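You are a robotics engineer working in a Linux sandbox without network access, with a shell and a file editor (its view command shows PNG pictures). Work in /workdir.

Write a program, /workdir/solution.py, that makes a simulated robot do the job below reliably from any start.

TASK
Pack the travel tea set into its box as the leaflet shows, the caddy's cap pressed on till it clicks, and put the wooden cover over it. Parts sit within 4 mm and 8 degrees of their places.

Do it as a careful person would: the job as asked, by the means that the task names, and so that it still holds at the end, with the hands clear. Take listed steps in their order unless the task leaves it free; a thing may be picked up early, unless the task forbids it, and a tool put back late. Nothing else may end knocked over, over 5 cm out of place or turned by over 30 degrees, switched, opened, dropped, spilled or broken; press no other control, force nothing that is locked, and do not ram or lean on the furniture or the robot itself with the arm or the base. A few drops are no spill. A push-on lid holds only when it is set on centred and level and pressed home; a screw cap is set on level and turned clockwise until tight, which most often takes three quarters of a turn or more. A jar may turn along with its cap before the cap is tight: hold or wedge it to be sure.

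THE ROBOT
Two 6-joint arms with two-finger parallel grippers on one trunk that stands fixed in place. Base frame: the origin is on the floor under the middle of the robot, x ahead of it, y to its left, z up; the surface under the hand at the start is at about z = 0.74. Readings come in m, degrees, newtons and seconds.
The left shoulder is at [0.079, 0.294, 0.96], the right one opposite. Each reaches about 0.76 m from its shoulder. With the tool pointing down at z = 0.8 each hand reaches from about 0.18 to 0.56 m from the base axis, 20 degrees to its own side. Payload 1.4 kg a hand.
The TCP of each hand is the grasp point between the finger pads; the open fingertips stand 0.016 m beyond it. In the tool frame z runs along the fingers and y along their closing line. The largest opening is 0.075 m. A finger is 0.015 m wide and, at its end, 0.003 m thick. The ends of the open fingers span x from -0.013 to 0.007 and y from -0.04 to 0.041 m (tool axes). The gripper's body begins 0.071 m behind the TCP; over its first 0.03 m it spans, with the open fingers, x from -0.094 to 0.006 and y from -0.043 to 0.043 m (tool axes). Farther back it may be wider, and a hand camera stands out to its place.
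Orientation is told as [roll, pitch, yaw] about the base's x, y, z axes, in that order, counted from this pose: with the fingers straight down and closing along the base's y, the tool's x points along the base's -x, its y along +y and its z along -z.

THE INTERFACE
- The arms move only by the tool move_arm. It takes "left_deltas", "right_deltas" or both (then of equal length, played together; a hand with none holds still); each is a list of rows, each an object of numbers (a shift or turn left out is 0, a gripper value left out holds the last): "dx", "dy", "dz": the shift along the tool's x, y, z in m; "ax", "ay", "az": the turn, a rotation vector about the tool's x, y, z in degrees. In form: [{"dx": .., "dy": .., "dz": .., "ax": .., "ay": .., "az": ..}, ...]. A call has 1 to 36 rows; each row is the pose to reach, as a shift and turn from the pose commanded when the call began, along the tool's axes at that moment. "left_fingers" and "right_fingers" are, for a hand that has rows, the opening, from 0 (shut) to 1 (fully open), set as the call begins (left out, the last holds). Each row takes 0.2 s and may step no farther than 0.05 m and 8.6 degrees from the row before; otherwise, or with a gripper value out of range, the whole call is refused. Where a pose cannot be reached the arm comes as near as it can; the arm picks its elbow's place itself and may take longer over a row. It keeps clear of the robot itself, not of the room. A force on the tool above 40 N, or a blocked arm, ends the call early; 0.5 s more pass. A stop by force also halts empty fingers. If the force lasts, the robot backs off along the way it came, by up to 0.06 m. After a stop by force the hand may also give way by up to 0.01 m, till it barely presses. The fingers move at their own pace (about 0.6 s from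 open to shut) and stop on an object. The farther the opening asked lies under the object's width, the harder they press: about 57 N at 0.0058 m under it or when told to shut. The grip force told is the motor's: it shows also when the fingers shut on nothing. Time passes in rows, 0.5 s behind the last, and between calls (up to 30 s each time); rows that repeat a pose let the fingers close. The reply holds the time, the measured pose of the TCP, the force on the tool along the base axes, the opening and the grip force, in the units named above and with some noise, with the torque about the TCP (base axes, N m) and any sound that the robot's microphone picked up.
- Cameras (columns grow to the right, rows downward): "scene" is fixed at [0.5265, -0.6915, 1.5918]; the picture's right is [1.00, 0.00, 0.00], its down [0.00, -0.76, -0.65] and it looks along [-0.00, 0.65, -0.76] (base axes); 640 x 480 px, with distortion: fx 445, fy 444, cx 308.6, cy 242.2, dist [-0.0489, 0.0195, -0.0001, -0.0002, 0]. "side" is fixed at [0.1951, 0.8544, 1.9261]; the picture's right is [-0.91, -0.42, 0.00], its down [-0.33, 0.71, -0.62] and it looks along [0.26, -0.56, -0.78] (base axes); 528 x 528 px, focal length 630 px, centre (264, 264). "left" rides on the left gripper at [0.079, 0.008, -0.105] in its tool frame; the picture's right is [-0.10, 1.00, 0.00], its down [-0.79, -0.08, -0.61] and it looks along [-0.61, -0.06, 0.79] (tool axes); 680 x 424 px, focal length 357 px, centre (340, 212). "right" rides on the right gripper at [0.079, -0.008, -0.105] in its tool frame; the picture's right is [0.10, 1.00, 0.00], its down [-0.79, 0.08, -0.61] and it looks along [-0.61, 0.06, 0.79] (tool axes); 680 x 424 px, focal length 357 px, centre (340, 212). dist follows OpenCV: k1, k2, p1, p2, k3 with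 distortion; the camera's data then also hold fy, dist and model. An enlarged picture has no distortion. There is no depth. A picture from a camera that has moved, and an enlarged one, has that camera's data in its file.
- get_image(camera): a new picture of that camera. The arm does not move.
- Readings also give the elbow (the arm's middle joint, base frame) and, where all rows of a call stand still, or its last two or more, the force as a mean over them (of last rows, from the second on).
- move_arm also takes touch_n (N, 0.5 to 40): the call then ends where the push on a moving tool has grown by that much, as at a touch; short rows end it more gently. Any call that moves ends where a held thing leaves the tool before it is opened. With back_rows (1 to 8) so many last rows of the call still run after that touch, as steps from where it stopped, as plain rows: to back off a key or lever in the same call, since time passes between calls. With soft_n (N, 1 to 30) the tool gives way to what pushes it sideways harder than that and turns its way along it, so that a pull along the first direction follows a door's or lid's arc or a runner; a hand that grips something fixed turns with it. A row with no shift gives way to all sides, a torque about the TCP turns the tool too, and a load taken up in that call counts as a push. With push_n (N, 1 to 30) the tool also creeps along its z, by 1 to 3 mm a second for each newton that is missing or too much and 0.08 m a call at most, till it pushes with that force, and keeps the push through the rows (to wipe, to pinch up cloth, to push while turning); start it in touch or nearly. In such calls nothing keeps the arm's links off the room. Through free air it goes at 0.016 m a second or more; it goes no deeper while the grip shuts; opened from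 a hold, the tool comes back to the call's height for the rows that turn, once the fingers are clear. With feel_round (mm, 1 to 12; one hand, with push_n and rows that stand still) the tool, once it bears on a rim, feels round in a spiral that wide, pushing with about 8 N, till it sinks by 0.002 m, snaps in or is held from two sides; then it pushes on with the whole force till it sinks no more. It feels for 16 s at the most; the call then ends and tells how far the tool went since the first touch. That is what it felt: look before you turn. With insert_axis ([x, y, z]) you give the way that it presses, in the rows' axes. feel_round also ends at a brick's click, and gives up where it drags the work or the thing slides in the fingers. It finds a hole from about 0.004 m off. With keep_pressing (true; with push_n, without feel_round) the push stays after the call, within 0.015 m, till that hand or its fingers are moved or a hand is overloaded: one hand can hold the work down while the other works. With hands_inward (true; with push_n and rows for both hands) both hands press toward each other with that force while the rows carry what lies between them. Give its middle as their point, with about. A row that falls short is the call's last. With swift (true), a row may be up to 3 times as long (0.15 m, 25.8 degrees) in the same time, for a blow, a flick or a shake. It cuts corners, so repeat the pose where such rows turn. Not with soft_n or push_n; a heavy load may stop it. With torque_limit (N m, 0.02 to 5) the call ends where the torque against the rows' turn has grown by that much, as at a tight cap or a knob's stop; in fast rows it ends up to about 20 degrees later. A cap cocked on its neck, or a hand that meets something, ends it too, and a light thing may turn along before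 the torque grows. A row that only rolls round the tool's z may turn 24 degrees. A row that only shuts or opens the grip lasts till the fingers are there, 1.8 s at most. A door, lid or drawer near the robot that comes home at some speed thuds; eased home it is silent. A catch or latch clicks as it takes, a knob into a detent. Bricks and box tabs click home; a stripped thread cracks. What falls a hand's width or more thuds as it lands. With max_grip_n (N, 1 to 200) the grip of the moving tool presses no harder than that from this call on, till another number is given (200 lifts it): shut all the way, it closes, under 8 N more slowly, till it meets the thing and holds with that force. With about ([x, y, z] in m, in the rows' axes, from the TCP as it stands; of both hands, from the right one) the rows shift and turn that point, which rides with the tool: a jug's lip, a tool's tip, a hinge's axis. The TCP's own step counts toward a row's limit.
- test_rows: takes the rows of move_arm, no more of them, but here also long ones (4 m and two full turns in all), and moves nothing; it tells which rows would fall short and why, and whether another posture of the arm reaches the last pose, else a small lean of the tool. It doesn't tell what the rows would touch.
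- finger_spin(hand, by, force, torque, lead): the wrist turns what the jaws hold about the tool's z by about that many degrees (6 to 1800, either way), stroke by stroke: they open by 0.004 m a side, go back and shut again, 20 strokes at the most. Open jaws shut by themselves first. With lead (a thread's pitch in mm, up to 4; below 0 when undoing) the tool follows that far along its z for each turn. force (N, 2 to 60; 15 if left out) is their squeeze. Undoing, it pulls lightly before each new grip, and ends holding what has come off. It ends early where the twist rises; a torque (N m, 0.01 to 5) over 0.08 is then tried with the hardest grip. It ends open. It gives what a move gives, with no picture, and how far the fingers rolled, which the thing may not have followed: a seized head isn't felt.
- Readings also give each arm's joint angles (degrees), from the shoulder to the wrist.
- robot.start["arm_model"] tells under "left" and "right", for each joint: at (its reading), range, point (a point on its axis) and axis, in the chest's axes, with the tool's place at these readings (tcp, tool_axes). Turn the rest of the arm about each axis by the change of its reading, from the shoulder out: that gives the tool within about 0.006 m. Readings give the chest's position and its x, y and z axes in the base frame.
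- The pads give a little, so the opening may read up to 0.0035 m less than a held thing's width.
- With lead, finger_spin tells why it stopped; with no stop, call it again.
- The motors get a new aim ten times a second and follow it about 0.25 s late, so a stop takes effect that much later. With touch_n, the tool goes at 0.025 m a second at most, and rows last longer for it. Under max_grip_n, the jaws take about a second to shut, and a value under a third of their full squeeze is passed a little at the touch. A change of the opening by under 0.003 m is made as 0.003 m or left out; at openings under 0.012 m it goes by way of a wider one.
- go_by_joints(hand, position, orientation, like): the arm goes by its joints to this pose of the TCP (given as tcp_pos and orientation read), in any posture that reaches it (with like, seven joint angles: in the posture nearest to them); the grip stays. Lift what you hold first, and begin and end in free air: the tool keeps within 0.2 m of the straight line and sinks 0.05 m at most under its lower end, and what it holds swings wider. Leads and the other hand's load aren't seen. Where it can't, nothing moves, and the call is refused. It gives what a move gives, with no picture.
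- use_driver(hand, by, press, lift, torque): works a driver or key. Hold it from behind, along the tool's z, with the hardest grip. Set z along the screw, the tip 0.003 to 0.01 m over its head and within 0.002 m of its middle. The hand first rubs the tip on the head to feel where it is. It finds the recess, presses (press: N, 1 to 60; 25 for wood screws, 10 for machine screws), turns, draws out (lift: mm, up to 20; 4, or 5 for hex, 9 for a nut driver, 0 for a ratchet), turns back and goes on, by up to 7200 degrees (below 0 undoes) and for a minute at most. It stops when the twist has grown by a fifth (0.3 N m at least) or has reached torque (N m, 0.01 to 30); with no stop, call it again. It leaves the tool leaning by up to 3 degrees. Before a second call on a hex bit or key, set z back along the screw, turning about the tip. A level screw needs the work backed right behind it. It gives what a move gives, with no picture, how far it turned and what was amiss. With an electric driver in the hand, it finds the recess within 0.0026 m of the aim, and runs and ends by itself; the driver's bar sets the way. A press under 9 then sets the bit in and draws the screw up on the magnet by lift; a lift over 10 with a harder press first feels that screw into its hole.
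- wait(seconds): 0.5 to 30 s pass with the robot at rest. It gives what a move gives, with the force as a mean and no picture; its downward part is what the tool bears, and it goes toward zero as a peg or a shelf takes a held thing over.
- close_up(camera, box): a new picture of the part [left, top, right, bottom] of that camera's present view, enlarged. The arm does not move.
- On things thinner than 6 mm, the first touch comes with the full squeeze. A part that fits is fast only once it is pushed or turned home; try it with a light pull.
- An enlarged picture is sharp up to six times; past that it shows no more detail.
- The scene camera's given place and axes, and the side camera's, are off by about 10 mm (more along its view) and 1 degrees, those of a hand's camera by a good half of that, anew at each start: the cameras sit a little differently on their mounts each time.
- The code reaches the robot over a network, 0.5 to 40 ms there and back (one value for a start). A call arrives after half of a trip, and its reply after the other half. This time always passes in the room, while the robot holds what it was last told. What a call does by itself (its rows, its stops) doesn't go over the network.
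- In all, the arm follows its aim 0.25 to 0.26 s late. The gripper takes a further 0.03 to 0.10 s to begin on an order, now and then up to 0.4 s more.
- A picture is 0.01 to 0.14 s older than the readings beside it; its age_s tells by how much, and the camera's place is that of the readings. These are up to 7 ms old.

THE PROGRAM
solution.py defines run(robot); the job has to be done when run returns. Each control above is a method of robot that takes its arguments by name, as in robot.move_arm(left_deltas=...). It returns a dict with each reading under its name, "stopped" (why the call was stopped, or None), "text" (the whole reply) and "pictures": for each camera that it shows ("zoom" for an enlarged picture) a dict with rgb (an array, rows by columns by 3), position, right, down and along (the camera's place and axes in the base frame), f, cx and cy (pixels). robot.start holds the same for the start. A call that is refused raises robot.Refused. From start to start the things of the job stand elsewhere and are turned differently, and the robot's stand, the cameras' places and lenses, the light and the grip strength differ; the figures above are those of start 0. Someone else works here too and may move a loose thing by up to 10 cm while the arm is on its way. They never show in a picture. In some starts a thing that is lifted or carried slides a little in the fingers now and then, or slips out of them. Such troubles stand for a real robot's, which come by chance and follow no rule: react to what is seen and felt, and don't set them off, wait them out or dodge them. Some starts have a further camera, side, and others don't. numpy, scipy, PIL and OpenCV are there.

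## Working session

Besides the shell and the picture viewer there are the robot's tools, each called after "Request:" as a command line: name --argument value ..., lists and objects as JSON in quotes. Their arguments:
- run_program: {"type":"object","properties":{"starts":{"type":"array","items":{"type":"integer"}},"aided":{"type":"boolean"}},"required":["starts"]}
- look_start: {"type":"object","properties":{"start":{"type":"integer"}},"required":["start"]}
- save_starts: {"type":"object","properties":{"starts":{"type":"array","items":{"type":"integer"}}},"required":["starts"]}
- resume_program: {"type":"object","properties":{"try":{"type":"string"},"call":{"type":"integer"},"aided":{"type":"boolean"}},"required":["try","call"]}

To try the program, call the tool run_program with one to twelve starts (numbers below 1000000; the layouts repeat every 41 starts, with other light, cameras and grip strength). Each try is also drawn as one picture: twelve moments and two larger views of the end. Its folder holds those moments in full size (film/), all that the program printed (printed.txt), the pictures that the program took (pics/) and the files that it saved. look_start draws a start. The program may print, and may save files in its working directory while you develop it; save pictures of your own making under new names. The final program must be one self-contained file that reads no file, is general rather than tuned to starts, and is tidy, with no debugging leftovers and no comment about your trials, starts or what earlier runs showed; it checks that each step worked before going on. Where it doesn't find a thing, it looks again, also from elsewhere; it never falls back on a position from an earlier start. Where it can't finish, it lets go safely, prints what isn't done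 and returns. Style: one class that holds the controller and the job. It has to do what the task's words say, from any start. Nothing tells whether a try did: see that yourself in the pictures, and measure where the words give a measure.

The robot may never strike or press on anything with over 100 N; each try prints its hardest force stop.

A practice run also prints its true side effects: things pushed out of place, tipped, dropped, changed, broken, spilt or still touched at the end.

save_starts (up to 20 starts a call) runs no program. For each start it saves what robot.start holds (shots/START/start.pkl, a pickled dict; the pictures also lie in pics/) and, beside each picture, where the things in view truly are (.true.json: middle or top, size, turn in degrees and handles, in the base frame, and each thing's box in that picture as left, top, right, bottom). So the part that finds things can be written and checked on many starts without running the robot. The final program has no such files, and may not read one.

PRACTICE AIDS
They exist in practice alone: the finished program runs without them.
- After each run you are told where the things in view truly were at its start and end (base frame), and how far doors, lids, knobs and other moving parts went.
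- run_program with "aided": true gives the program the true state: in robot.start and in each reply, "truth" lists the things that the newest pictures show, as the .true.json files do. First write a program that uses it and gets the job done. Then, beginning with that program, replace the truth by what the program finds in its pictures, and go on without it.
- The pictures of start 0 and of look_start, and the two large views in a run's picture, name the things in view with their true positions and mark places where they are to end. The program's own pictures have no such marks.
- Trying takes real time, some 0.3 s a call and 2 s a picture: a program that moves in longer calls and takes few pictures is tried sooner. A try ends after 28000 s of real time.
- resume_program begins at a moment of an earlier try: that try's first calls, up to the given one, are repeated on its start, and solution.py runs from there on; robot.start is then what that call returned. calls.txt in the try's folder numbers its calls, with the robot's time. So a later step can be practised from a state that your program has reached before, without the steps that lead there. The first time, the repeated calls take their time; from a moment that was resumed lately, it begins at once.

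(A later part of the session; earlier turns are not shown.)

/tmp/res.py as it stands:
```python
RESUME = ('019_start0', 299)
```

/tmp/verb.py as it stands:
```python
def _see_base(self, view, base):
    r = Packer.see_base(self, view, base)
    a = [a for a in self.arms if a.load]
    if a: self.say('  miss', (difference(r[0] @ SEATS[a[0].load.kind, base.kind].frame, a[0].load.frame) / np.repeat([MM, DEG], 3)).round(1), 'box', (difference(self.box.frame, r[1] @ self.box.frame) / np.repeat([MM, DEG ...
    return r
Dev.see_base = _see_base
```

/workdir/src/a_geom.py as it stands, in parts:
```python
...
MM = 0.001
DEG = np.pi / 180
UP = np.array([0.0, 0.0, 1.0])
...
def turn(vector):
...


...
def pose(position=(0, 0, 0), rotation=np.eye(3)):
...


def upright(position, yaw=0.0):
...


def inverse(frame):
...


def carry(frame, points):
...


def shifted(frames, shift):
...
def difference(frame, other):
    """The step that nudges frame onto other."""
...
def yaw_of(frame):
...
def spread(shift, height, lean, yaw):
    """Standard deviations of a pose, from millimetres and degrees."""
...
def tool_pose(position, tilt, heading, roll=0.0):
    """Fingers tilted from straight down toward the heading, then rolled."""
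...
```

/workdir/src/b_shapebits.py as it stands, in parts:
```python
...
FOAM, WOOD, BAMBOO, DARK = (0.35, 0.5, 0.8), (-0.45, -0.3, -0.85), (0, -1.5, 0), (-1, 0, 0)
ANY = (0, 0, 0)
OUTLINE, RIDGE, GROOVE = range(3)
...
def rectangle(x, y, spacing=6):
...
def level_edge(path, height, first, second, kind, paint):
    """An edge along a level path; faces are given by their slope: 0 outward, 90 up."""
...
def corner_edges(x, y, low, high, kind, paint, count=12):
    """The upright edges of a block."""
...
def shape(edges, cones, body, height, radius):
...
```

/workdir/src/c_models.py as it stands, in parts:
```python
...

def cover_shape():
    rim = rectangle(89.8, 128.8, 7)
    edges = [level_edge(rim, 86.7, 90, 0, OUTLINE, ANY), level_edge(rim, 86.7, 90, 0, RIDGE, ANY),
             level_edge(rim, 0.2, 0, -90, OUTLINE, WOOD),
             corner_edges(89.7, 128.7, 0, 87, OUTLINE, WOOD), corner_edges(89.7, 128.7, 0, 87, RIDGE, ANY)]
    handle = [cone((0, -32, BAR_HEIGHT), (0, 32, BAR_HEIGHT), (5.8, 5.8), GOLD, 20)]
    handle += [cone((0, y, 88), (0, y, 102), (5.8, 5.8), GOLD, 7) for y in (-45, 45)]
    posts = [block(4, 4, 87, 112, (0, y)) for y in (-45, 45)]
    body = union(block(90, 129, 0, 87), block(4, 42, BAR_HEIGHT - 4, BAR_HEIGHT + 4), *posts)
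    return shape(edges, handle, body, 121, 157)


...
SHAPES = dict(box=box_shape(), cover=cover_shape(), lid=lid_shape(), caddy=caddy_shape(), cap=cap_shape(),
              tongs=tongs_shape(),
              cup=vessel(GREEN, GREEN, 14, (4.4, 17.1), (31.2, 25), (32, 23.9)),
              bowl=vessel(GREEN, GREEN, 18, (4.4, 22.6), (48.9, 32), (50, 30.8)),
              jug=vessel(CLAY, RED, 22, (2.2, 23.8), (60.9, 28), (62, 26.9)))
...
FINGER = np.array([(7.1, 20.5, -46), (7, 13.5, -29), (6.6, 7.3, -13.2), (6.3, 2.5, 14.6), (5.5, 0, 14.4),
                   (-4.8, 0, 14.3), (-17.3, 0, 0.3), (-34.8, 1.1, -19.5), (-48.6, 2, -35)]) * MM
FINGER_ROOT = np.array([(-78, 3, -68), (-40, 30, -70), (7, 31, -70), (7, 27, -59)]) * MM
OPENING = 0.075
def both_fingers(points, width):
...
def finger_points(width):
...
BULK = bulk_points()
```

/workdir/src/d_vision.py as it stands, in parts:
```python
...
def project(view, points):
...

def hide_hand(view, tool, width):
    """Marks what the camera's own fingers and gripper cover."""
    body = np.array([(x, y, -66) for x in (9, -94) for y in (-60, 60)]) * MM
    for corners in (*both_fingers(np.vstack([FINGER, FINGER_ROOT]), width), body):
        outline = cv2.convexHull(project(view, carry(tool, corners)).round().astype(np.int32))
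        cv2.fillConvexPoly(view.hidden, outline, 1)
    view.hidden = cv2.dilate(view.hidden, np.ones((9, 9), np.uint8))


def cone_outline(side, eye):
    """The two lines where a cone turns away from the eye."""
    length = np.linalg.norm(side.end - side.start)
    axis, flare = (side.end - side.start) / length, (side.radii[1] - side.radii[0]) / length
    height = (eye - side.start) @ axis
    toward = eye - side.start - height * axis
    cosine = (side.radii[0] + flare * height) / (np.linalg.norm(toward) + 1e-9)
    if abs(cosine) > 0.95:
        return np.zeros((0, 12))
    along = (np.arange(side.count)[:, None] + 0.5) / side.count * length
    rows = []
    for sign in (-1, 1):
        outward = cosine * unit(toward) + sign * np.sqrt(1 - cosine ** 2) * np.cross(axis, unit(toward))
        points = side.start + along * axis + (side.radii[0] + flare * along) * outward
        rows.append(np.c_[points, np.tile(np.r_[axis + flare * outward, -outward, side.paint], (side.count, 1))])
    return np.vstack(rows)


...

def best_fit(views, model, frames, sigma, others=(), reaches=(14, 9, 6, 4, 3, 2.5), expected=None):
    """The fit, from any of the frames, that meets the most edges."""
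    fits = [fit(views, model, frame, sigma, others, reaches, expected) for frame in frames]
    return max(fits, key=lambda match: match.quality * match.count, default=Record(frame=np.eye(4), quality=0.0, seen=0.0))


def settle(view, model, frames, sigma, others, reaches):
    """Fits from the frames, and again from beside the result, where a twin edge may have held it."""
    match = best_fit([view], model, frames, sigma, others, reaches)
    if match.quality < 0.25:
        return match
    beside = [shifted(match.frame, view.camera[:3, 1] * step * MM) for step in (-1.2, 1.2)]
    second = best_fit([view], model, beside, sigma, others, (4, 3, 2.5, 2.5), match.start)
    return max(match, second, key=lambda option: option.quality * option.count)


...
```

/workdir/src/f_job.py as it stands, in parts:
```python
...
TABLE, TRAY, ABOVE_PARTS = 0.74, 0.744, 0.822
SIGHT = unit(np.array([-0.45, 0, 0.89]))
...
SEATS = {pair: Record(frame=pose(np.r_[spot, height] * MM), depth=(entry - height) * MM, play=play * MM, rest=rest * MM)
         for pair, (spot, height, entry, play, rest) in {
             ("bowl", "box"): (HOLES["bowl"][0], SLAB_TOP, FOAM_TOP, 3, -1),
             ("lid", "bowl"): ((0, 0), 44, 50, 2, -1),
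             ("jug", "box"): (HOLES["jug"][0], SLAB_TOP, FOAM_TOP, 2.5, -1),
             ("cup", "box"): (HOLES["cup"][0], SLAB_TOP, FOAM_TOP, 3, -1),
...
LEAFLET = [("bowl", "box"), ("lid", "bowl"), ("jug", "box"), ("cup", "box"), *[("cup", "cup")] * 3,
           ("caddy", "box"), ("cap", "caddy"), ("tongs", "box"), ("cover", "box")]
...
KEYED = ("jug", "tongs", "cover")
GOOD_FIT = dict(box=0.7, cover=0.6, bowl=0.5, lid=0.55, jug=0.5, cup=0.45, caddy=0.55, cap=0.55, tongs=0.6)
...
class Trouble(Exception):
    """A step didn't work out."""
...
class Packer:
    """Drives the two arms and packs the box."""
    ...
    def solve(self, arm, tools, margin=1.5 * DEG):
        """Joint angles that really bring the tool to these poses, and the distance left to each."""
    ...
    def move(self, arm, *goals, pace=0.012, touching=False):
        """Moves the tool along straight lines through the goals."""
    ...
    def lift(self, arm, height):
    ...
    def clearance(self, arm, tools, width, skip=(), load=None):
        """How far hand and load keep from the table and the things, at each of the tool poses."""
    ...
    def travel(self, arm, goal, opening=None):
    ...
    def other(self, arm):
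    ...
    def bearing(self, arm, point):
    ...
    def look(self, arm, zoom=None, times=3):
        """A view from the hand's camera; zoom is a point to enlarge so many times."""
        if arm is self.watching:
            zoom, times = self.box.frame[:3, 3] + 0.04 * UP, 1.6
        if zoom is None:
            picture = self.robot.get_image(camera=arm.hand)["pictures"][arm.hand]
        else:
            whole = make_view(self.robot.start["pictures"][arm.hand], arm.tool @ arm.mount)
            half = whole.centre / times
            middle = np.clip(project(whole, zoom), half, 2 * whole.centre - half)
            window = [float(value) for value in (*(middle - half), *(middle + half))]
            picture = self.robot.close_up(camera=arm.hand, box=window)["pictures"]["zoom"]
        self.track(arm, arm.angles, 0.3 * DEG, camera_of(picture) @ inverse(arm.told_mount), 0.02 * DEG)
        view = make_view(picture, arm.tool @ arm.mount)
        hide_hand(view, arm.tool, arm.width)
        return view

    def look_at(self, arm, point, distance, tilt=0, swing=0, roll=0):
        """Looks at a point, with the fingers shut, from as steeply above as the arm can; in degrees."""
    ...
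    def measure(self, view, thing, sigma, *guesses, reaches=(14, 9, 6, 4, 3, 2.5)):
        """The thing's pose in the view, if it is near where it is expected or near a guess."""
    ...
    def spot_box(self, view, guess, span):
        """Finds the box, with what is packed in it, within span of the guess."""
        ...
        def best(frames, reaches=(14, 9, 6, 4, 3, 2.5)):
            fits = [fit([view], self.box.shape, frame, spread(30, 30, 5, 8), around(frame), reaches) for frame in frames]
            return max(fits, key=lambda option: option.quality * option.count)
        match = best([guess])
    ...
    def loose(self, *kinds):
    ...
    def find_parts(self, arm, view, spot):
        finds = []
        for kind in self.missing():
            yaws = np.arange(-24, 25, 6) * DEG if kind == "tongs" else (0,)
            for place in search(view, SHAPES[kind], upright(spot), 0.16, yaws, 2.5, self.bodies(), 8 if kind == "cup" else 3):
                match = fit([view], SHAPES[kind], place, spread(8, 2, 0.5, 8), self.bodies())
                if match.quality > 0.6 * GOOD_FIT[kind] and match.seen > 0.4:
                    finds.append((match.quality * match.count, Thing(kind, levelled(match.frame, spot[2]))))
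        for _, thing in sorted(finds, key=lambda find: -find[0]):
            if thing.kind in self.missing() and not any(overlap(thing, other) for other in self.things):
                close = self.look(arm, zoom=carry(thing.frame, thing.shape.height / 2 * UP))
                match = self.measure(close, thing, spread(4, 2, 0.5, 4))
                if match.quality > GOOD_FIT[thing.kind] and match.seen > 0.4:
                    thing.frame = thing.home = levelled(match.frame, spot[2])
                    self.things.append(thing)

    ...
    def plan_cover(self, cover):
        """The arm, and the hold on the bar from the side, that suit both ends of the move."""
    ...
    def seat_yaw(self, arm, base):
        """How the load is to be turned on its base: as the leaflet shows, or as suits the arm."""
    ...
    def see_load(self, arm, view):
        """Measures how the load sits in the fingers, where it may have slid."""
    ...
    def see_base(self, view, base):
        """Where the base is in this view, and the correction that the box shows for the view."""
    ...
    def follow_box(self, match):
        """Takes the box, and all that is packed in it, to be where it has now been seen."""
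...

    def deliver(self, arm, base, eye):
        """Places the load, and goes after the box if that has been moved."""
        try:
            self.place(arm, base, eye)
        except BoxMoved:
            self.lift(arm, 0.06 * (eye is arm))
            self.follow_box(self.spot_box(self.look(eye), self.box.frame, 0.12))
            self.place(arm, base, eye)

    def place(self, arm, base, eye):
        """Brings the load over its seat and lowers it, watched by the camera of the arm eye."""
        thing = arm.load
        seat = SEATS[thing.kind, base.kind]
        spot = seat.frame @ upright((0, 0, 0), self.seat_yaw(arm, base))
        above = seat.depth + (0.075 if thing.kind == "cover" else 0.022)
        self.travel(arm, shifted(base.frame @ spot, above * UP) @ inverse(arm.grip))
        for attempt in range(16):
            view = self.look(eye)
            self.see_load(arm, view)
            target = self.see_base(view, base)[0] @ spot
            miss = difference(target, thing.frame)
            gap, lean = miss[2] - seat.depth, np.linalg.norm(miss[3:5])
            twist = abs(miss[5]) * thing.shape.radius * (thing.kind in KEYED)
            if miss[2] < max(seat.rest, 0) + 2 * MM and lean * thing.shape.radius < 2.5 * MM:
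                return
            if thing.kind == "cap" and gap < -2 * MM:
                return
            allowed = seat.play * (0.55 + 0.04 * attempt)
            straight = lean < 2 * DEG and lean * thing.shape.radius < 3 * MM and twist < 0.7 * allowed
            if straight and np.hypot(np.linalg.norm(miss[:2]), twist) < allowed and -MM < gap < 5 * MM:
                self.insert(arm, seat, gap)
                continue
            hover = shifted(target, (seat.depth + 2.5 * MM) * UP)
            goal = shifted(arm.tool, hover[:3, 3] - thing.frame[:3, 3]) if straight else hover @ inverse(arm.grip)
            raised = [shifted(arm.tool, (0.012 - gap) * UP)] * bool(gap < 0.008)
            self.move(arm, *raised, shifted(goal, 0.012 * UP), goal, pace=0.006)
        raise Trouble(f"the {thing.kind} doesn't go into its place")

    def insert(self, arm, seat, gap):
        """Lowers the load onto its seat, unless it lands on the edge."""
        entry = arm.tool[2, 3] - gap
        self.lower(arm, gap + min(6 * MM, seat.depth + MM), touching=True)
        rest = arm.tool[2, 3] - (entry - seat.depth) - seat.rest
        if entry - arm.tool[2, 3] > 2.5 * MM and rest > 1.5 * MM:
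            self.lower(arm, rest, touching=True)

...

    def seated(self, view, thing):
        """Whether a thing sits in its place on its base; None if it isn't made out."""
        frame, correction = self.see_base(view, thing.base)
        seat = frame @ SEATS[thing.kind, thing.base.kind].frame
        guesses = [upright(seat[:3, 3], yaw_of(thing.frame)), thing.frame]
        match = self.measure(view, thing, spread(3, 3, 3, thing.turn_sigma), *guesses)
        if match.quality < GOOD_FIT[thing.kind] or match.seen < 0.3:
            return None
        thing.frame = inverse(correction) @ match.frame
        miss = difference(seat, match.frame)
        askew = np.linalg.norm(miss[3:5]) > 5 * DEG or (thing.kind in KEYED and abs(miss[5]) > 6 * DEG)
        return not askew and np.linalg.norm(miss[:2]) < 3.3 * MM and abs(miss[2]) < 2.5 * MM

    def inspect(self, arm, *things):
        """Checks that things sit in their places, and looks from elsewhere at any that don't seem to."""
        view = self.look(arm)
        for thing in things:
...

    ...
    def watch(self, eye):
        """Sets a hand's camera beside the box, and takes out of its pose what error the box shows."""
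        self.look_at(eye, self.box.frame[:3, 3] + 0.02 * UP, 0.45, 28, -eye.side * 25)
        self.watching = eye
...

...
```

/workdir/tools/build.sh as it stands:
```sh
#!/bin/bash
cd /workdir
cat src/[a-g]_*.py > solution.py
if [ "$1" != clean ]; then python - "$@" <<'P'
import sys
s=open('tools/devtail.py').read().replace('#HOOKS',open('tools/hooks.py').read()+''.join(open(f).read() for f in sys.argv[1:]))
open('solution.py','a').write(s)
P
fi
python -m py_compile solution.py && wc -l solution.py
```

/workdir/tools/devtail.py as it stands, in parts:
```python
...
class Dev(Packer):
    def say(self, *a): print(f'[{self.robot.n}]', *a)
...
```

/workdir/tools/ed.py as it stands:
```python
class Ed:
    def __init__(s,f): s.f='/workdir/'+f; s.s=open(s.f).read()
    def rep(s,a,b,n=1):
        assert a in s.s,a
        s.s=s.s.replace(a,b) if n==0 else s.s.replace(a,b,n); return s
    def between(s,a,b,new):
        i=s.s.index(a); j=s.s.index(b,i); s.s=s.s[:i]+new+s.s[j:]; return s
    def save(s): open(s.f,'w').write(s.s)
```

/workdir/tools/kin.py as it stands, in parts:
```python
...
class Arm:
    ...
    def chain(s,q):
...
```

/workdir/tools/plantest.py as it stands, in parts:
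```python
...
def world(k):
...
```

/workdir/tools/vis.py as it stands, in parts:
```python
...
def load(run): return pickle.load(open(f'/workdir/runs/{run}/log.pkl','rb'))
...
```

View /workdir/view/m.png

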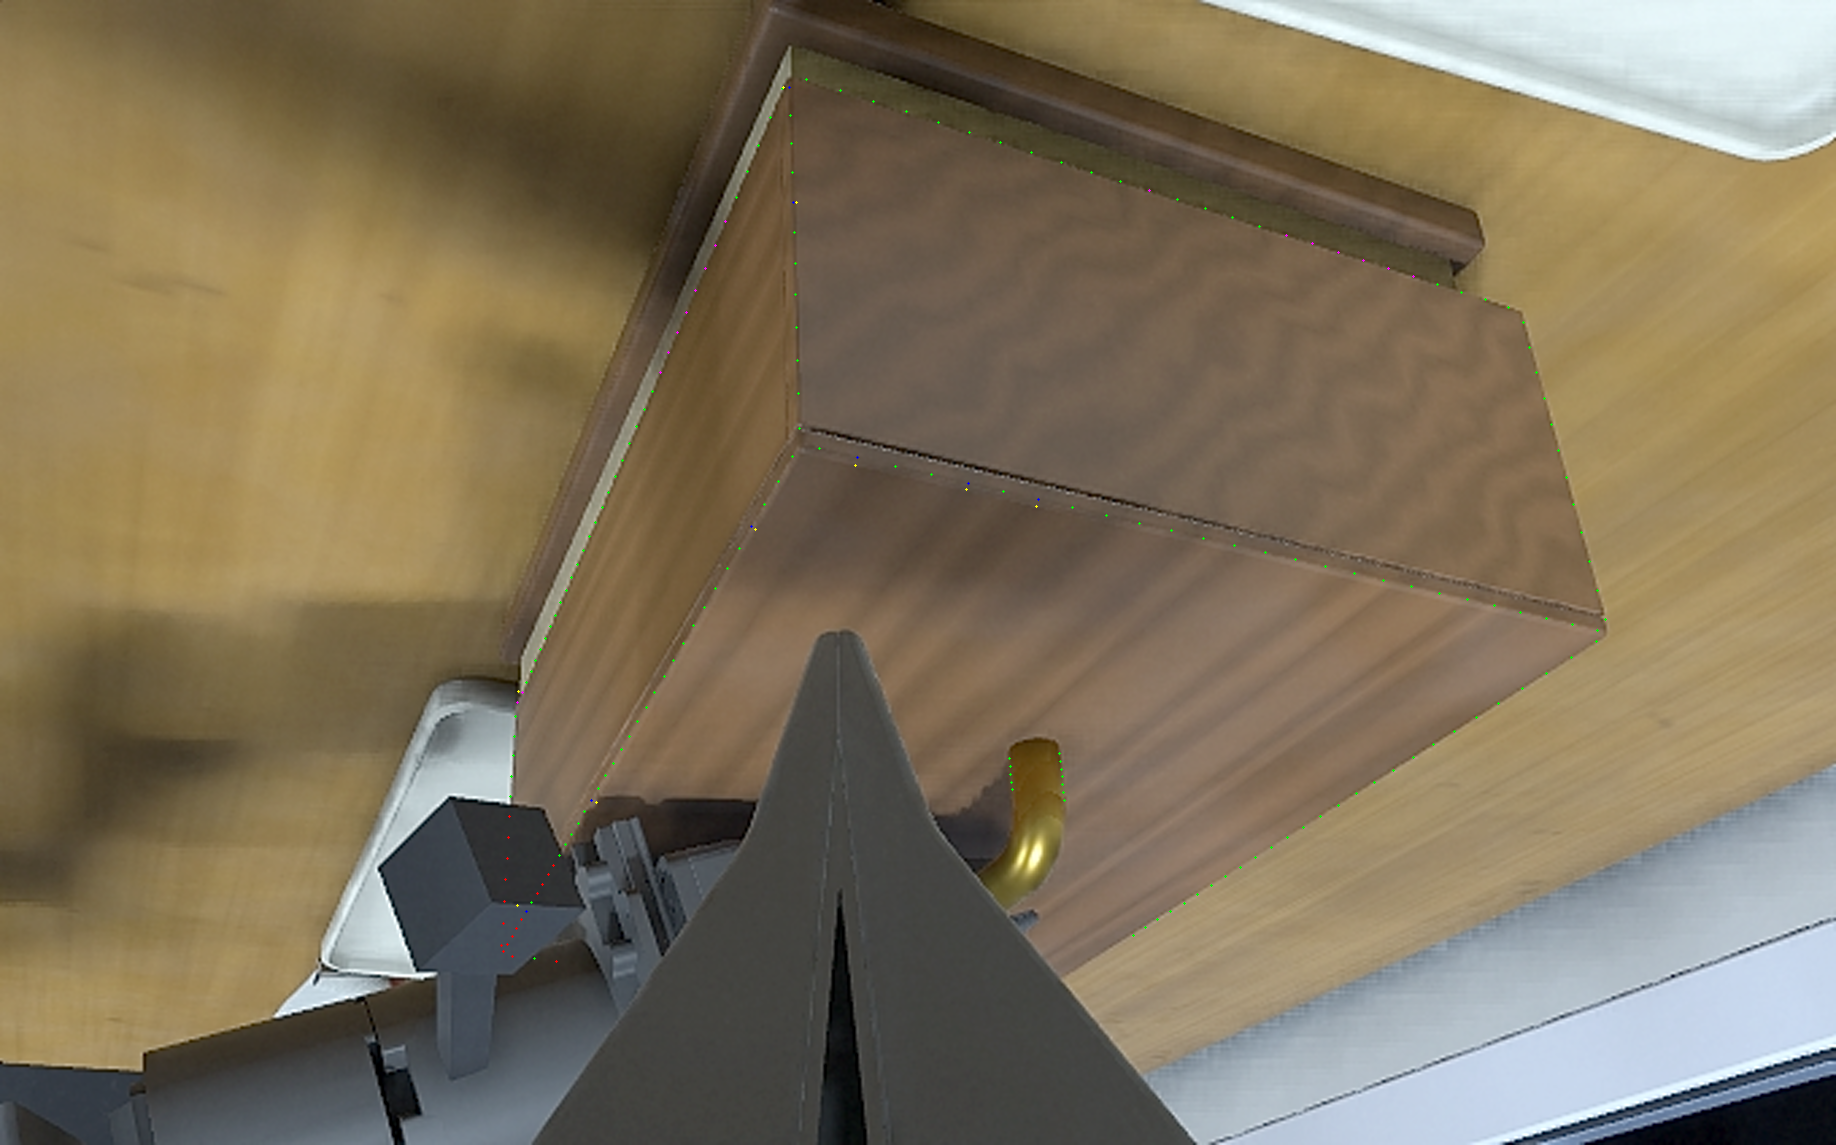

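```bash
cd /workdir; PYTHONPATH=tools python - <<'E'
from ed import Ed
e=Ed('src/c_models.py')
e.between('def cover_shape():','    handle = [cone','''def cover_shape():
    rim = rectangle(89.8, 128.8, 7)
    edges = [level_edge(rim, 86.7, 90, 0, OUTLINE, ANY), level_edge(rim, 86.7, 90, 0, RIDGE, ANY),
             level_edge(rectangle(89.8, 128.8, 12), 0.2, 0, -90, OUTLINE, WOOD),
             level_edge(rectangle(89.8, 128.8, 11), 0.2, 0, -90, OUTLINE, ANY),
             corner_edges(89.7, 128.7, 0, 87, OUTLINE, WOOD), corner_edges(89.7, 128.7, 0, 87, RIDGE, ANY)]
''').save()
e=Ed('src/d_vision.py')
e.between('def hide_hand(','def cone_outline','''def hide(view, points):
    """Marks the outline of these points, and a margin, as hidden."""
    outline = cv2.convexHull(project(view, points).round().astype(np.int32))
    cv2.fillConvexPoly(view.hidden, outline, 1)
    cv2.polylines(view.hidden, [outline], True, 1, 8)


def hide_hand(view, tool, width):
    """Marks what the camera's own fingers and gripper cover."""
    body = np.array([(x, y, -66) for x in (9, -94) for y in (-60, 60)]) * MM
    for corners in (*both_fingers(np.vstack([FINGER, FINGER_ROOT]), width), body):
        hide(view, carry(tool, corners))


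''')
e.rep('''    match = best_fit([view], model, frames, sigma, others, reaches)
    if match.quality < 0.25:
        return match
''','''    close = (4, 3, 2.5, 2.5)
    match = max((best_fit([view], model, frames, sigma, others, steps) for steps in (reaches, close)), key=support)
    if match.quality < 0.25:
        return match
''')
e.rep('''    second = best_fit([view], model, beside, sigma, others, (4, 3, 2.5, 2.5), match.start)
    return max(match, second, key=lambda option: option.quality * option.count)''','''    return max(match, best_fit([view], model, beside, sigma, others, close, match.start), key=support)''')
e.rep('''    return max(fits, key=lambda match: match.quality * match.count, default=Record(frame=np.eye(4), quality=0.0, seen=0.0))''','''    return max(fits, key=support, default=Record(frame=np.eye(4), quality=0.0, seen=0.0, count=0))''')
e.rep('def best_fit(','''def support(match):
    return match.quality * match.count


def best_fit(''').save()
e=Ed('src/f_job.py')
e.rep('key=lambda option: option.quality * option.count','key=support').rep('finds.append((match.quality * match.count,','finds.append((support(match),')
e.rep('''        hide_hand(view, arm.tool, arm.width)
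''','''        hide_hand(view, arm.tool, arm.width)
        if arm is self.watching and self.other(arm).load:
            hide(view, carry(self.other(arm).tool, np.vstack([BULK, finger_points(0.012)])))
''')
e.between('    def deliver(self','    def insert(self','''    def deliver(self, arm, base, eye):
        """Places the load, watched by the camera of the arm eye; goes after the box if that is moved."""
        place = self.place_cover if arm.load.kind == "cover" else self.place
        try:
            place(arm, base, eye)
        except BoxMoved:
            self.lift(arm, 0.06 if eye is arm else max(0.0, ABOVE_PARTS + 0.03 - arm.load.frame[2, 3]))
            self.follow_box(self.spot_box(self.look(eye), self.box.frame, 0.12))
            place(arm, base, eye)

    def sight(self, arm, base, eye, spot):
        """Looks where the load's seat is, and how far the load is from it."""
        view = self.look(eye)
        self.see_load(arm, view)
        target = self.see_base(view, base)[0] @ spot
        return target, difference(target, arm.load.frame)

    def place(self, arm, base, eye):
        """Brings the load over its seat, lines it up and lowers it."""
        thing = arm.load
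        seat = SEATS[thing.kind, base.kind]
        spot = seat.frame @ upright((0, 0, 0), self.seat_yaw(arm, base))
        self.travel(arm, shifted(base.frame @ spot, (seat.depth + 0.022) * UP) @ inverse(arm.grip))
        for attempt in range(16):
            target, miss = self.sight(arm, base, eye, spot)
            gap, lean = miss[2] - seat.depth, np.linalg.norm(miss[3:5])
            twist = abs(miss[5]) * thing.shape.radius * (thing.kind in KEYED)
            if miss[2] < max(seat.rest, 0) + 2 * MM and lean * thing.shape.radius < 2.5 * MM:
                return
            if thing.kind == "cap" and gap < -2 * MM:
                return
            allowed = seat.play * (0.55 + 0.04 * attempt)
            straight = lean < 2 * DEG and lean * thing.shape.radius < 2 * MM and twist < 0.7 * allowed
            if straight and np.hypot(np.linalg.norm(miss[:2]), twist) < allowed and -MM < gap < 5 * MM:
                self.insert(arm, seat, gap)
                continue
            hover = shifted(target, (seat.depth + 2.5 * MM) * UP)
            goal = shifted(arm.tool, hover[:3, 3] - thing.frame[:3, 3]) if straight else hover @ inverse(arm.grip)
            raised = [shifted(arm.tool, (0.012 - gap) * UP)] * bool(gap < 0.008)
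            self.move(arm, *raised, shifted(goal, 0.012 * UP), goal, pace=0.006)
        raise Trouble(f"the {thing.kind} doesn't go into its place")

    def place_cover(self, arm, box, eye):
        """Hooks one corner of the cover over the foam, draws it up to the foam and lets the rest down."""
        cover, seat = arm.load, SEATS["cover", "box"]
        outward = np.array([-1, eye.side, 0])
        corner, tipping = outward * [0.085, 0.124, 0], np.array([-eye.side * 3, -4, 0]) * DEG

        def holding(target, offset, height, tipped):
            low = pose(corner + offset * MM * outward + height * MM * UP, turn(tipped * tipping))
            return target @ low @ pose(-corner) @ inverse(arm.grip)
        self.travel(arm, holding(box.frame @ seat.frame, 0, 95, 0))
        for attempt in range(14):
            target, miss = self.sight(arm, box, eye, seat.frame)
            if miss[2] + np.abs(miss[3:5]) @ [0.124, 0.085] < seat.depth - 4 * MM:
                return
            if attempt % 2:
                way = ((3.5, 13, 1), (3.5, 5, 1), (-2.5, 5, 1), (-2.5, 2, 0.5), (-1.5, 0, 0), (0, -5, 0))
                self.move(arm, *(holding(target, *stage) for stage in way), pace=0.004, touching=True)
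            else:
                raised = [shifted(arm.tool, 0.02 * UP)] * bool(attempt)
                self.move(arm, *raised, holding(target, 0, 35, 0), holding(target, 3.5, 19, 1), pace=0.008)
        raise Trouble("the cover doesn't go into its place")

''')
e.between('    def seated(self','    def inspect','''    def seated(self, view, thing):
        """Whether a thing sits in its place on its base; None if it isn't made out."""
        frame, correction = self.see_base(view, thing.base)
        seat = frame @ SEATS[thing.kind, thing.base.kind].frame
        proper = seat @ upright((0, 0, 0), yaw_of(thing.frame) - yaw_of(seat))
        verdict = None
        for sigma, guesses in ((spread(2, 0.4, 1, thing.turn_sigma), [proper]),
                               (spread(3, 3, 3, thing.turn_sigma), [proper, thing.frame])):
            match = self.measure(view, thing, sigma, *guesses)
            if not verdict and match.quality > GOOD_FIT[thing.kind] and match.seen > 0.3:
                thing.frame, miss = inverse(correction) @ match.frame, difference(seat, match.frame)
                askew = np.linalg.norm(miss[3:5]) > 5 * DEG or (thing.kind in KEYED and abs(miss[5]) > 6 * DEG)
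                verdict = not askew and np.linalg.norm(miss[:2]) < 3.5 * MM and abs(miss[2]) < 2.5 * MM
        return verdict

''')
e.rep('0.45, 28, -eye.side * 25)','0.47, 24, -eye.side * 12)')
e.save()
E
cat tools/covertest.py
```

```text
from plantest import *
for k in map(int,sys.argv[1:]):
    p=world(k); packed=dict(box=p.box); t0=time.time()
    for kind,b in LEAFLET[:-1]:
        th=p.loose(kind)[0]; th.frame=packed[b].frame@SEATS[kind,b].frame; th.base=packed[b]; packed[kind]=th
    c=p.loose('cover')[0]
    try:
        arm,hold=p.plan_cover(c); tool=c.frame@hold
        a1=p.solve(arm,[tool,p.box.frame@SEATS['cover','box'].frame@hold])[0]/DEG
        print(k,(c.frame[:2,3]/MM).round(),arm.hand,f"tilt {np.degrees(np.arccos(-tool[2,2])):.0f} heading {np.degrees(np.arctan2(tool[1,2],tool[0,2])):.0f} cam {tool[1,0]:+.1f} room {p.clearance(arm,[tool],0.024)[0]/MM:.1f}",a1[0].round(),a1[1].round(),f'{time.time()-t0:.1f}s',flush=True)
    except Trouble as e: print(k,(c.frame[:2,3]/MM).round(),e)
```

```bash
cd /workdir; PYTHONPATH=tools python - <<'E'
from ed import Ed
e=Ed('src/f_job.py')
e.between('    def look_at(self','    def measure(self','''    def viewpoint(self, arm, point, distance, tilt, swing, roll):
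        """A tool pose that looks at a point from as steeply above as the arm can; angles in degrees."""
        heading = self.bearing(arm, point) + swing * DEG
        tools = [tool_pose((0, 0, 0), angle * DEG, heading, roll * DEG) for angle in range(tilt, 56, 4)]
        tools = [shifted(tool, point - carry(tool, arm.told_mount[:3, 3] + distance * SIGHT)) for tool in tools]
        tools = [shifted(tool, max(0, ABOVE_PARTS + 0.03 - tool[2, 3]) * UP) for tool in tools]
        usable = (self.solve(arm, tools, 6 * DEG)[1] < MM) & (self.clearance(arm, tools, OPENING) > 0.02)
        if not usable.any():
            raise Trouble(f"the {arm.hand} hand finds no place to look from")
        return tools[usable.argmax()]

    def look_at(self, arm, point, distance, tilt=0, swing=0, roll=0):
        self.travel(arm, self.viewpoint(arm, point, distance, tilt, swing, roll), 0.0)
        return self.look(arm)

''').save()
E
cd tools; cat > covertest.py <<'E'
from plantest import *
from scipy.spatial.distance import cdist
def joints(arm,q):
    pts=[];F=np.eye(4)
    for p,a,d in zip(arm.chain.points,arm.chain.axes,q-arm.chain.zero):
        pts.append(carry(F,p)); F=F@pose(p)@pose(rotation=turn(a*d))@pose(-p)
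    return np.array(pts)
for k in map(int,sys.argv[1:]):
    p=world(k); packed=dict(box=p.box); t0=time.time()
    for kind,b in LEAFLET[:-1]:
        th=p.loose(kind)[0]; th.frame=packed[b].frame@SEATS[kind,b].frame; th.base=packed[b]; packed[kind]=th
    c=p.loose('cover')[0]
    try:
        arm,hold=p.plan_cover(c); tool=c.frame@hold; eye=p.other(arm); seat=p.box.frame@SEATS['cover','box'].frame
        a1=p.solve(arm,[tool,seat@hold])[0]/DEG
        out=[]
        for d,t,s in((0.47,24,12),(0.45,28,25)):
            w=p.viewpoint(eye,p.box.frame[:3,3]+0.02*UP,d,t,-eye.side*s,0); q=p.solve(eye,[w])[0][0]
            W=carry(w,np.vstack([BULK,finger_points(0)])); 
            C=np.vstack([carry(shifted(seat@hold,h*UP),np.vstack([BULK,finger_points(.012)])) for h in (0,.05,.1,.14)]+[carry(shifted(seat,h*UP),SHAPES['cover'].edges[:,:3]) for h in (0,.14)])
            cam=carry(inverse(p.box.frame),(w@eye.mount)[:3,3])
            out.append(f"cam {(cam/MM).round()} gap {cdist(W,C).min()/MM:.0f} q {(q/DEG).round()[1:4]}")
        print(k,(c.frame[:2,3]/MM).round(),arm.hand[0],f"tilt {np.degrees(np.arccos(-tool[2,2])):.0f} side {tool[1,0]:+.0f}",a1[1].round()[3:],*out,flush=True)
    except Trouble as e: print(k,(c.frame[:2,3]/MM).round(),e)
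E
python covertest.py $(seq 0 39) | sed 's/\. */ /g'
```

```text
0 [757 -48 ] r tilt 71 side +1 [-49 125 104 ] cam [-240 274 317 ] gap 63 q [ -5 107 56 ] cam [-174 324 279 ] gap 59 q [  2 107 51 ]
1 [ 702 -109 ] r tilt 57 side +1 [-38 77 99 ] cam [-189 311 317 ] gap 80 q [  2 100 55 ] cam [-115 349 279 ] gap 85 q [  8 101 51 ]
2 [748 -54 ] r tilt 68 side +1 [-54 110 102 ] cam [-230 283 317 ] gap 65 q [  2 100 55 ] cam [-162 330 279 ] gap 67 q [  8 100 51 ]
3 [670 40 ] l tilt 46 side -1 [-17 85 110 ] cam [-222 -289 317 ] gap 82 q [ -9 111 56 ] cam [-153 -334 279 ] gap 78 q [ -2 111 52 ]
4 [703 -62 ] r tilt 51 side +1 [-27 89 110 ] cam [-235 278 317 ] gap 81 q [ -7 108 56 ] cam [-168 327 279 ] gap 76 q [  0 109 51 ]
5 [703 -83 ] r tilt 57 side +1 [-38 87 105 ] cam [-214 295 317 ] gap 79 q [ -6 108 56 ] cam [-144 339 279 ] gap 80 q [  0 109 51 ]
6 [673 2 ] l tilt 51 side -1 [-24 93 113 ] cam [-244 -270 317 ] gap 80 q [-16 115 58 ] cam [-179 -321 279 ] gap 74 q [ -8 116 53 ]
7 [ 740 -111 ] r tilt 59 side +1 [-39 77 97 ] cam [-206 301 317 ] gap 80 q [ 9 93 56 ] cam [-134 342 279 ] gap 81 q [14 93 51 ]
8 [ 701 -122 ] r tilt 51 side +1 [-28 78 101 ] cam [-195 308 317 ] gap 80 q [  1 101 55 ] cam [-121 347 279 ] gap 84 q [  7 102 51 ]
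9 [667 -3 ] l tilt 51 side -1 [-24 93 113 ] cam [-244 -270 317 ] gap 80 q [-16 116 58 ] cam [-179 -322 279 ] gap 74 q [ -8 117 53 ]
10 [ 703 -107 ] r tilt 51 side +1 [-27 76 99 ] cam [-182 316 317 ] gap 80 q [  1 101 55 ] cam [-107 352 279 ] gap 87 q [  7 102 51 ]
11 [ 709 -150 ] r tilt 51 side +1 [-22 70 94 ] cam [-195 308 317 ] gap 80 q [16 83 57 ] cam [-122 347 279 ] gap 84 q [22 84 53 ]
12 [723 -23 ] r tilt 63 side +1 [-41 103 105 ] cam [-252 264 317 ] gap 61 q [ -4 106 56 ] cam [-188 316 279 ] gap 73 q [  3 107 51 ]
13 [690 -55 ] r tilt 51 side +1 [-27 84 106 ] cam [-218 292 317 ] gap 81 q [ -5 107 56 ] cam [-148 337 279 ] gap 79 q [  2 107 51 ]
14 [705 -19 ] r tilt 59 side +1 [-41 93 107 ] cam [-229 283 317 ] gap 73 q [-13 113 57 ] cam [-161 331 279 ] gap 76 q [ -5 114 52 ]
15 [ 696 -160 ] r tilt 46 side +1 [-14 69 93 ] cam [-170 322 317 ] gap 82 q [11 90 56 ] cam [-94 356 279 ] gap 90 q [16 91 52 ]
16 [708 -60 ] r tilt 59 side +1 [-43 84 102 ] cam [-201 304 317 ] gap 80 q [ -6 107 56 ] cam [-129 345 279 ] gap 82 q [  1 108 51 ]
17 [ 693 -133 ] r tilt 51 side +1 [-28 78 101 ] cam [-195 308 317 ] gap 80 q [  1 101 55 ] cam [-122 347 279 ] gap 84 q [  7 102 51 ]
18 [ 750 -142 ] r tilt 63 side +1 [-49 93 100 ] cam [-225 286 317 ] gap 63 q [10 91 56 ] cam [-156 333 279 ] gap 77 q [16 91 52 ]
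19 [ 666 -105 ] r tilt 46 side +1 [-11 65 101 ] cam [-195 308 317 ] gap 80 q [  1 101 55 ] cam [-122 347 279 ] gap 84 q [  7 102 51 ]
20 [749 -8 ] r tilt 71 side +1 [-52 122 102 ] cam [-227 285 317 ] gap 65 q [ -3 106 56 ] cam [-159 332 279 ] gap 61 q [  3 106 51 ]
21 [691 -61 ] r tilt 51 side +1 [-27 86 107 ] cam [-222 289 317 ] gap 81 q [ -6 108 56 ] cam [-152 335 279 ] gap 78 q [  1 108 51 ]
22 [683 -67 ] r tilt 49 side +1 [-21 82 106 ] cam [-215 294 317 ] gap 81 q [ -5 107 56 ] cam [-144 338 279 ] gap 79 q [  2 107 51 ]
23 [749 -15 ] r tilt 71 side +1 [-40 138 110 ] cam [-250 265 317 ] gap 60 q [ -5 107 56 ] cam [-186 317 279 ] gap 56 q [  2 107 51 ]
24 [ 674 -106 ] r tilt 46 side +1 [-18 77 102 ] cam [-195 308 317 ] gap 80 q [  1 101 55 ] cam [-121 347 279 ] gap 84 q [  7 102 51 ]
25 [672 -17 ] r tilt 51 side +1 [-25 93 113 ] cam [-246 269 317 ] gap 80 q [-15 115 58 ] cam [-181 320 279 ] gap 74 q [ -7 116 53 ]
26 [668 29 ] l tilt 49 side -1 [-22 90 113 ] cam [-241 -273 317 ] gap 85 q [-11 112 57 ] cam [-175 -324 279 ] gap 75 q [ -4 113 52 ]
27 [745 -9 ] r tilt 71 side +1 [-46 127 105 ] cam [-253 262 317 ] gap 64 q [ -5 107 56 ] cam [-189 315 279 ] gap 59 q [  2 108 51 ]
28 [685 -52 ] r tilt 49 side +1 [-22 85 108 ] cam [-222 289 317 ] gap 82 q [ -7 108 56 ] cam [-152 335 279 ] gap 78 q [  0 109 51 ]
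29 [703 -76 ] r tilt 51 side +1 [-28 85 107 ] cam [-214 295 317 ] gap 81 q [ -6 108 56 ] cam [-144 339 279 ] gap 79 q [  0 109 51 ]
30 [682 -70 ] r tilt 46 side +1 [-18 83 109 ] cam [-219 291 317 ] gap 81 q [ -5 107 56 ] cam [-150 336 279 ] gap 78 q [  2 108 51 ]
31 [683 42 ] l tilt 49 side -1 [-21 83 106 ] cam [-214 -295 317 ] gap 81 q [ -6 108 56 ] cam [-144 -339 279 ] gap 79 q [  1 108 51 ]
32 [735 36 ] l tilt 63 side -1 [-44 100 103 ] cam [-239 -275 317 ] gap 61 q [ -1 103 55 ] cam [-172 -325 279 ] gap 75 q [  5 103 51 ]
33 [748 -24 ] r tilt 71 side +1 [-48 128 106 ] cam [-250 265 317 ] gap 64 q [ -5 107 56 ] cam [-186 317 279 ] gap 59 q [  2 107 51 ]
34 [699 -84 ] r tilt 49 side +1 [-23 84 107 ] cam [-214 295 317 ] gap 80 q [ -6 108 56 ] cam [-144 339 279 ] gap 79 q [  0 109 51 ]
35 [759 -85 ] r tilt 68 side +1 [-53 110 102 ] cam [-231 282 317 ] gap 65 q [  2 100 55 ] cam [-163 330 279 ] gap 66 q [  8 101 51 ]
36 [685 31 ] l tilt 49 side -1 [-21 81 105 ] cam [-199 -305 317 ] gap 81 q [ -9 110 56 ] cam [-126 -346 279 ] gap 84 q [ -2 111 52 ]
37 [ 698 -186 ] r tilt 49 side +1 [-20 71 95 ] cam [-184 314 317 ] gap 81 q [12 89 56 ] cam [-110 351 279 ] gap 87 q [17 89 52 ]
38 [707 -55 ] r tilt 57 side +1 [-39 91 107 ] cam [-233 280 317 ] gap 74 q [ -5 107 56 ] cam [-166 328 279 ] gap 75 q [  2 108 51 ]
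39 [675 51 ] l tilt 49 side -1 [-22 86 109 ] cam [-223 -288 317 ] gap 82 q [ -9 111 56 ] cam [-153 -334 279 ] gap 78 q [ -2 111 52 ]
```

```bash
cd /workdir; PYTHONPATH=tools python - <<'E'
from ed import Ed
e=Ed('tools/hooks.py')
e.between('def _place','def _seated','''def _deliver(self, arm, base, eye):
    n = self.robot.n
    try: Packer.deliver(self, arm, base, eye)
    finally: self.say('placed calls', self.robot.n - n)
Dev.deliver = _deliver
''').save()
E
tools/build.sh /tmp/res.py /tmp/verb.py
```

```text
1596 solution.py
```

Request:
resume_program --try "019_start0" --call 299 --aided true

```text
start 0: the program ran to its end; ended at 593 s after 32 calls; force stops 0; side effects: none; picture: runs/021_start0/film.png
truly, at the start (base frame, m): tea set box middle [0.509, -0.011, 0.756], turned -88.0 degrees; green brewing bowl middle [0.556, -0.405, 0.769], turned 0.0 degrees; green bowl lid middle [0.552, 0.3, 0.758], turned 7.0 degrees; brown sharing jug middle [0.537, 0.391, 0.775], turned -83.0 degrees; green china cup middle [0.559, 0.209, 0.76], turned 7.0 degrees; green china cup middle [0.448, 0.379, 0.76], turned 7.0 degrees; green china cup middle [0.457, 0.289, 0.76], turned 7.0 degrees; green china cup middle [0.469, 0.2, 0.76], turned 7.0 degrees; red tea caddy middle [0.55, -0.223, 0.774], turned 0.0 degrees; bamboo cup tongs middle [0.465, -0.315, 0.752], turned -86.0 degrees; wooden box cover middle [0.757, -0.048, 0.801], turned -93.0 degrees; gold caddy cap middle [0.552, -0.31, 0.752], turned 0.0 degrees; cream tea tray middle [0.516, 0.296, 0.747], turned -83.0 degrees; cream tea tray middle [0.52, -0.315, 0.747], turned -90.0 degrees; striped towel middle [0.534, -0.581, 0.755], its own corners [[0.664, -0.546, 0.741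], [0.413, -0.479, 0.741], [0.416, -0.686, 0.741], [0.668, -0.673, 0.744]], 34% lying open
truly, at the end (base frame, m): tea set box middle [0.509, -0.011, 0.756], turned -88.0 degrees; green brewing bowl middle [0.544, 0.07, 0.777], turned 52.0 degrees; green bowl lid middle [0.545, 0.069, 0.81], turned -15.0 degrees; brown sharing jug middle [0.547, -0.01, 0.783], turned -87.0 degrees; green china cup middle [0.463, 0.069, 0.778], turned -13.0 degrees; green china cup middle [0.464, 0.069, 0.798], turned -38.0 degrees; green china cup middle [0.464, 0.069, 0.788], turned -18.0 degrees; green china cup middle [0.464, 0.069, 0.768], turned 2.0 degrees; red tea caddy middle [0.554, -0.092, 0.782], turned 7.0 degrees; bamboo cup tongs middle [0.463, -0.048, 0.774], turned -88.0 degrees; wooden box cover middle [0.51, -0.011, 0.813], turned -88.0 degrees; gold caddy cap middle [0.554, -0.092, 0.811], turned 19.0 degrees; cream tea tray middle [0.516, 0.296, 0.747], turned -83.0 degrees; striped towel middle [0.534, -0.581, 0.755], its own corners [[0.664, -0.546, 0.741], [0.413, -0.479, 0.741], [0.416, -0.686, 0.741], [0.668, -0.673, 0.744]], 34% lying open; cream tea tray middle [0.52, -0.315, 0.747], turned -90.0 degrees; green t-shirt middle [0.573, 0.618, 0.746], its own corners (two of the hem, then the upper outer ends) [[0.731, 0.667, 0.749], [0.73, 0.574, 0.75], [0.628, 0.52, 0.75], [0.628, 0.717, 0.737]], the middle of its top edge [0.756, 0.621, 0.742], 27% lying open
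[299] step cover
[303] seated tongs True [-1.7  1.  -0.1 -0.6 -0.4 -1.1]
[303] seated cap None [ 1.6  0.1  2.4  0.6 -2.  23.7]
[305] seated cap True [ 4.2 -0.4  0.4 -0.7 -0.3 23.9]
[305] seated jug True [-1.8  1.8  0.2 -0.3 -0.1  0.4]
[305] seated lid None [  0.4  -0.4   0.3  -0.8  -0.8 -71.7]
[307] seated lid True [  0.4  -1.4   0.1   1.   -0.3 -71.7]
[307] seated cup True [  0.1  -0.    0.3   0.3  -1.8 -24. ]
[319] picked cover right tilt 72 w 11.6 calls 9 [ 0.8 -2.4  1.  -0.8 -0.4  1.1]
[321]   miss [  3.3   3.7 101.    0.7  -1.   -0.2] box [-0.1 -0.3  0.  -0.   0.   0. ] sag [ 0.  -0.2  0.   1.3  0.  -0.2] [([0.511, -0.008, 0.913], -88.0, 1), ([0.509, -0.011, 0.756], -88.0, 0)]
[323]   miss [-2.6  2.6 31.3 -2.9 -4.   0.1] box [-0.2 -0.4 -0.   0.   0.  -0. ] sag [ 0.  -0.1  0.   1.3  0.1 -0.2] [([0.502, -0.006, 0.844], -88.0, 5), ([0.509, -0.011, 0.756], -88.0, 0)]
[325]   miss [-2.1  4.  -6.2  1.7  1.1 -0. ] box [-0.2 -0.6  0.   0.   0.  -0.2] sag [ 0.  -0.1  0.   1.3  0.1 -0.2] [([0.51, -0.011, 0.813], -88.0, 0), ([0.509, -0.011, 0.756], -88.0, 0)]
[325] placed calls 6
[329] seated cover True [ 0.9  1.1  0.1  0.2 -0.1  0. ]
real 130 cpu 18 sim 593.1 calls 331
```

```bash
cd /workdir/tools; python dv.py 021 303 305 307 310 321 323 325 329
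```

```text
(no output)
```

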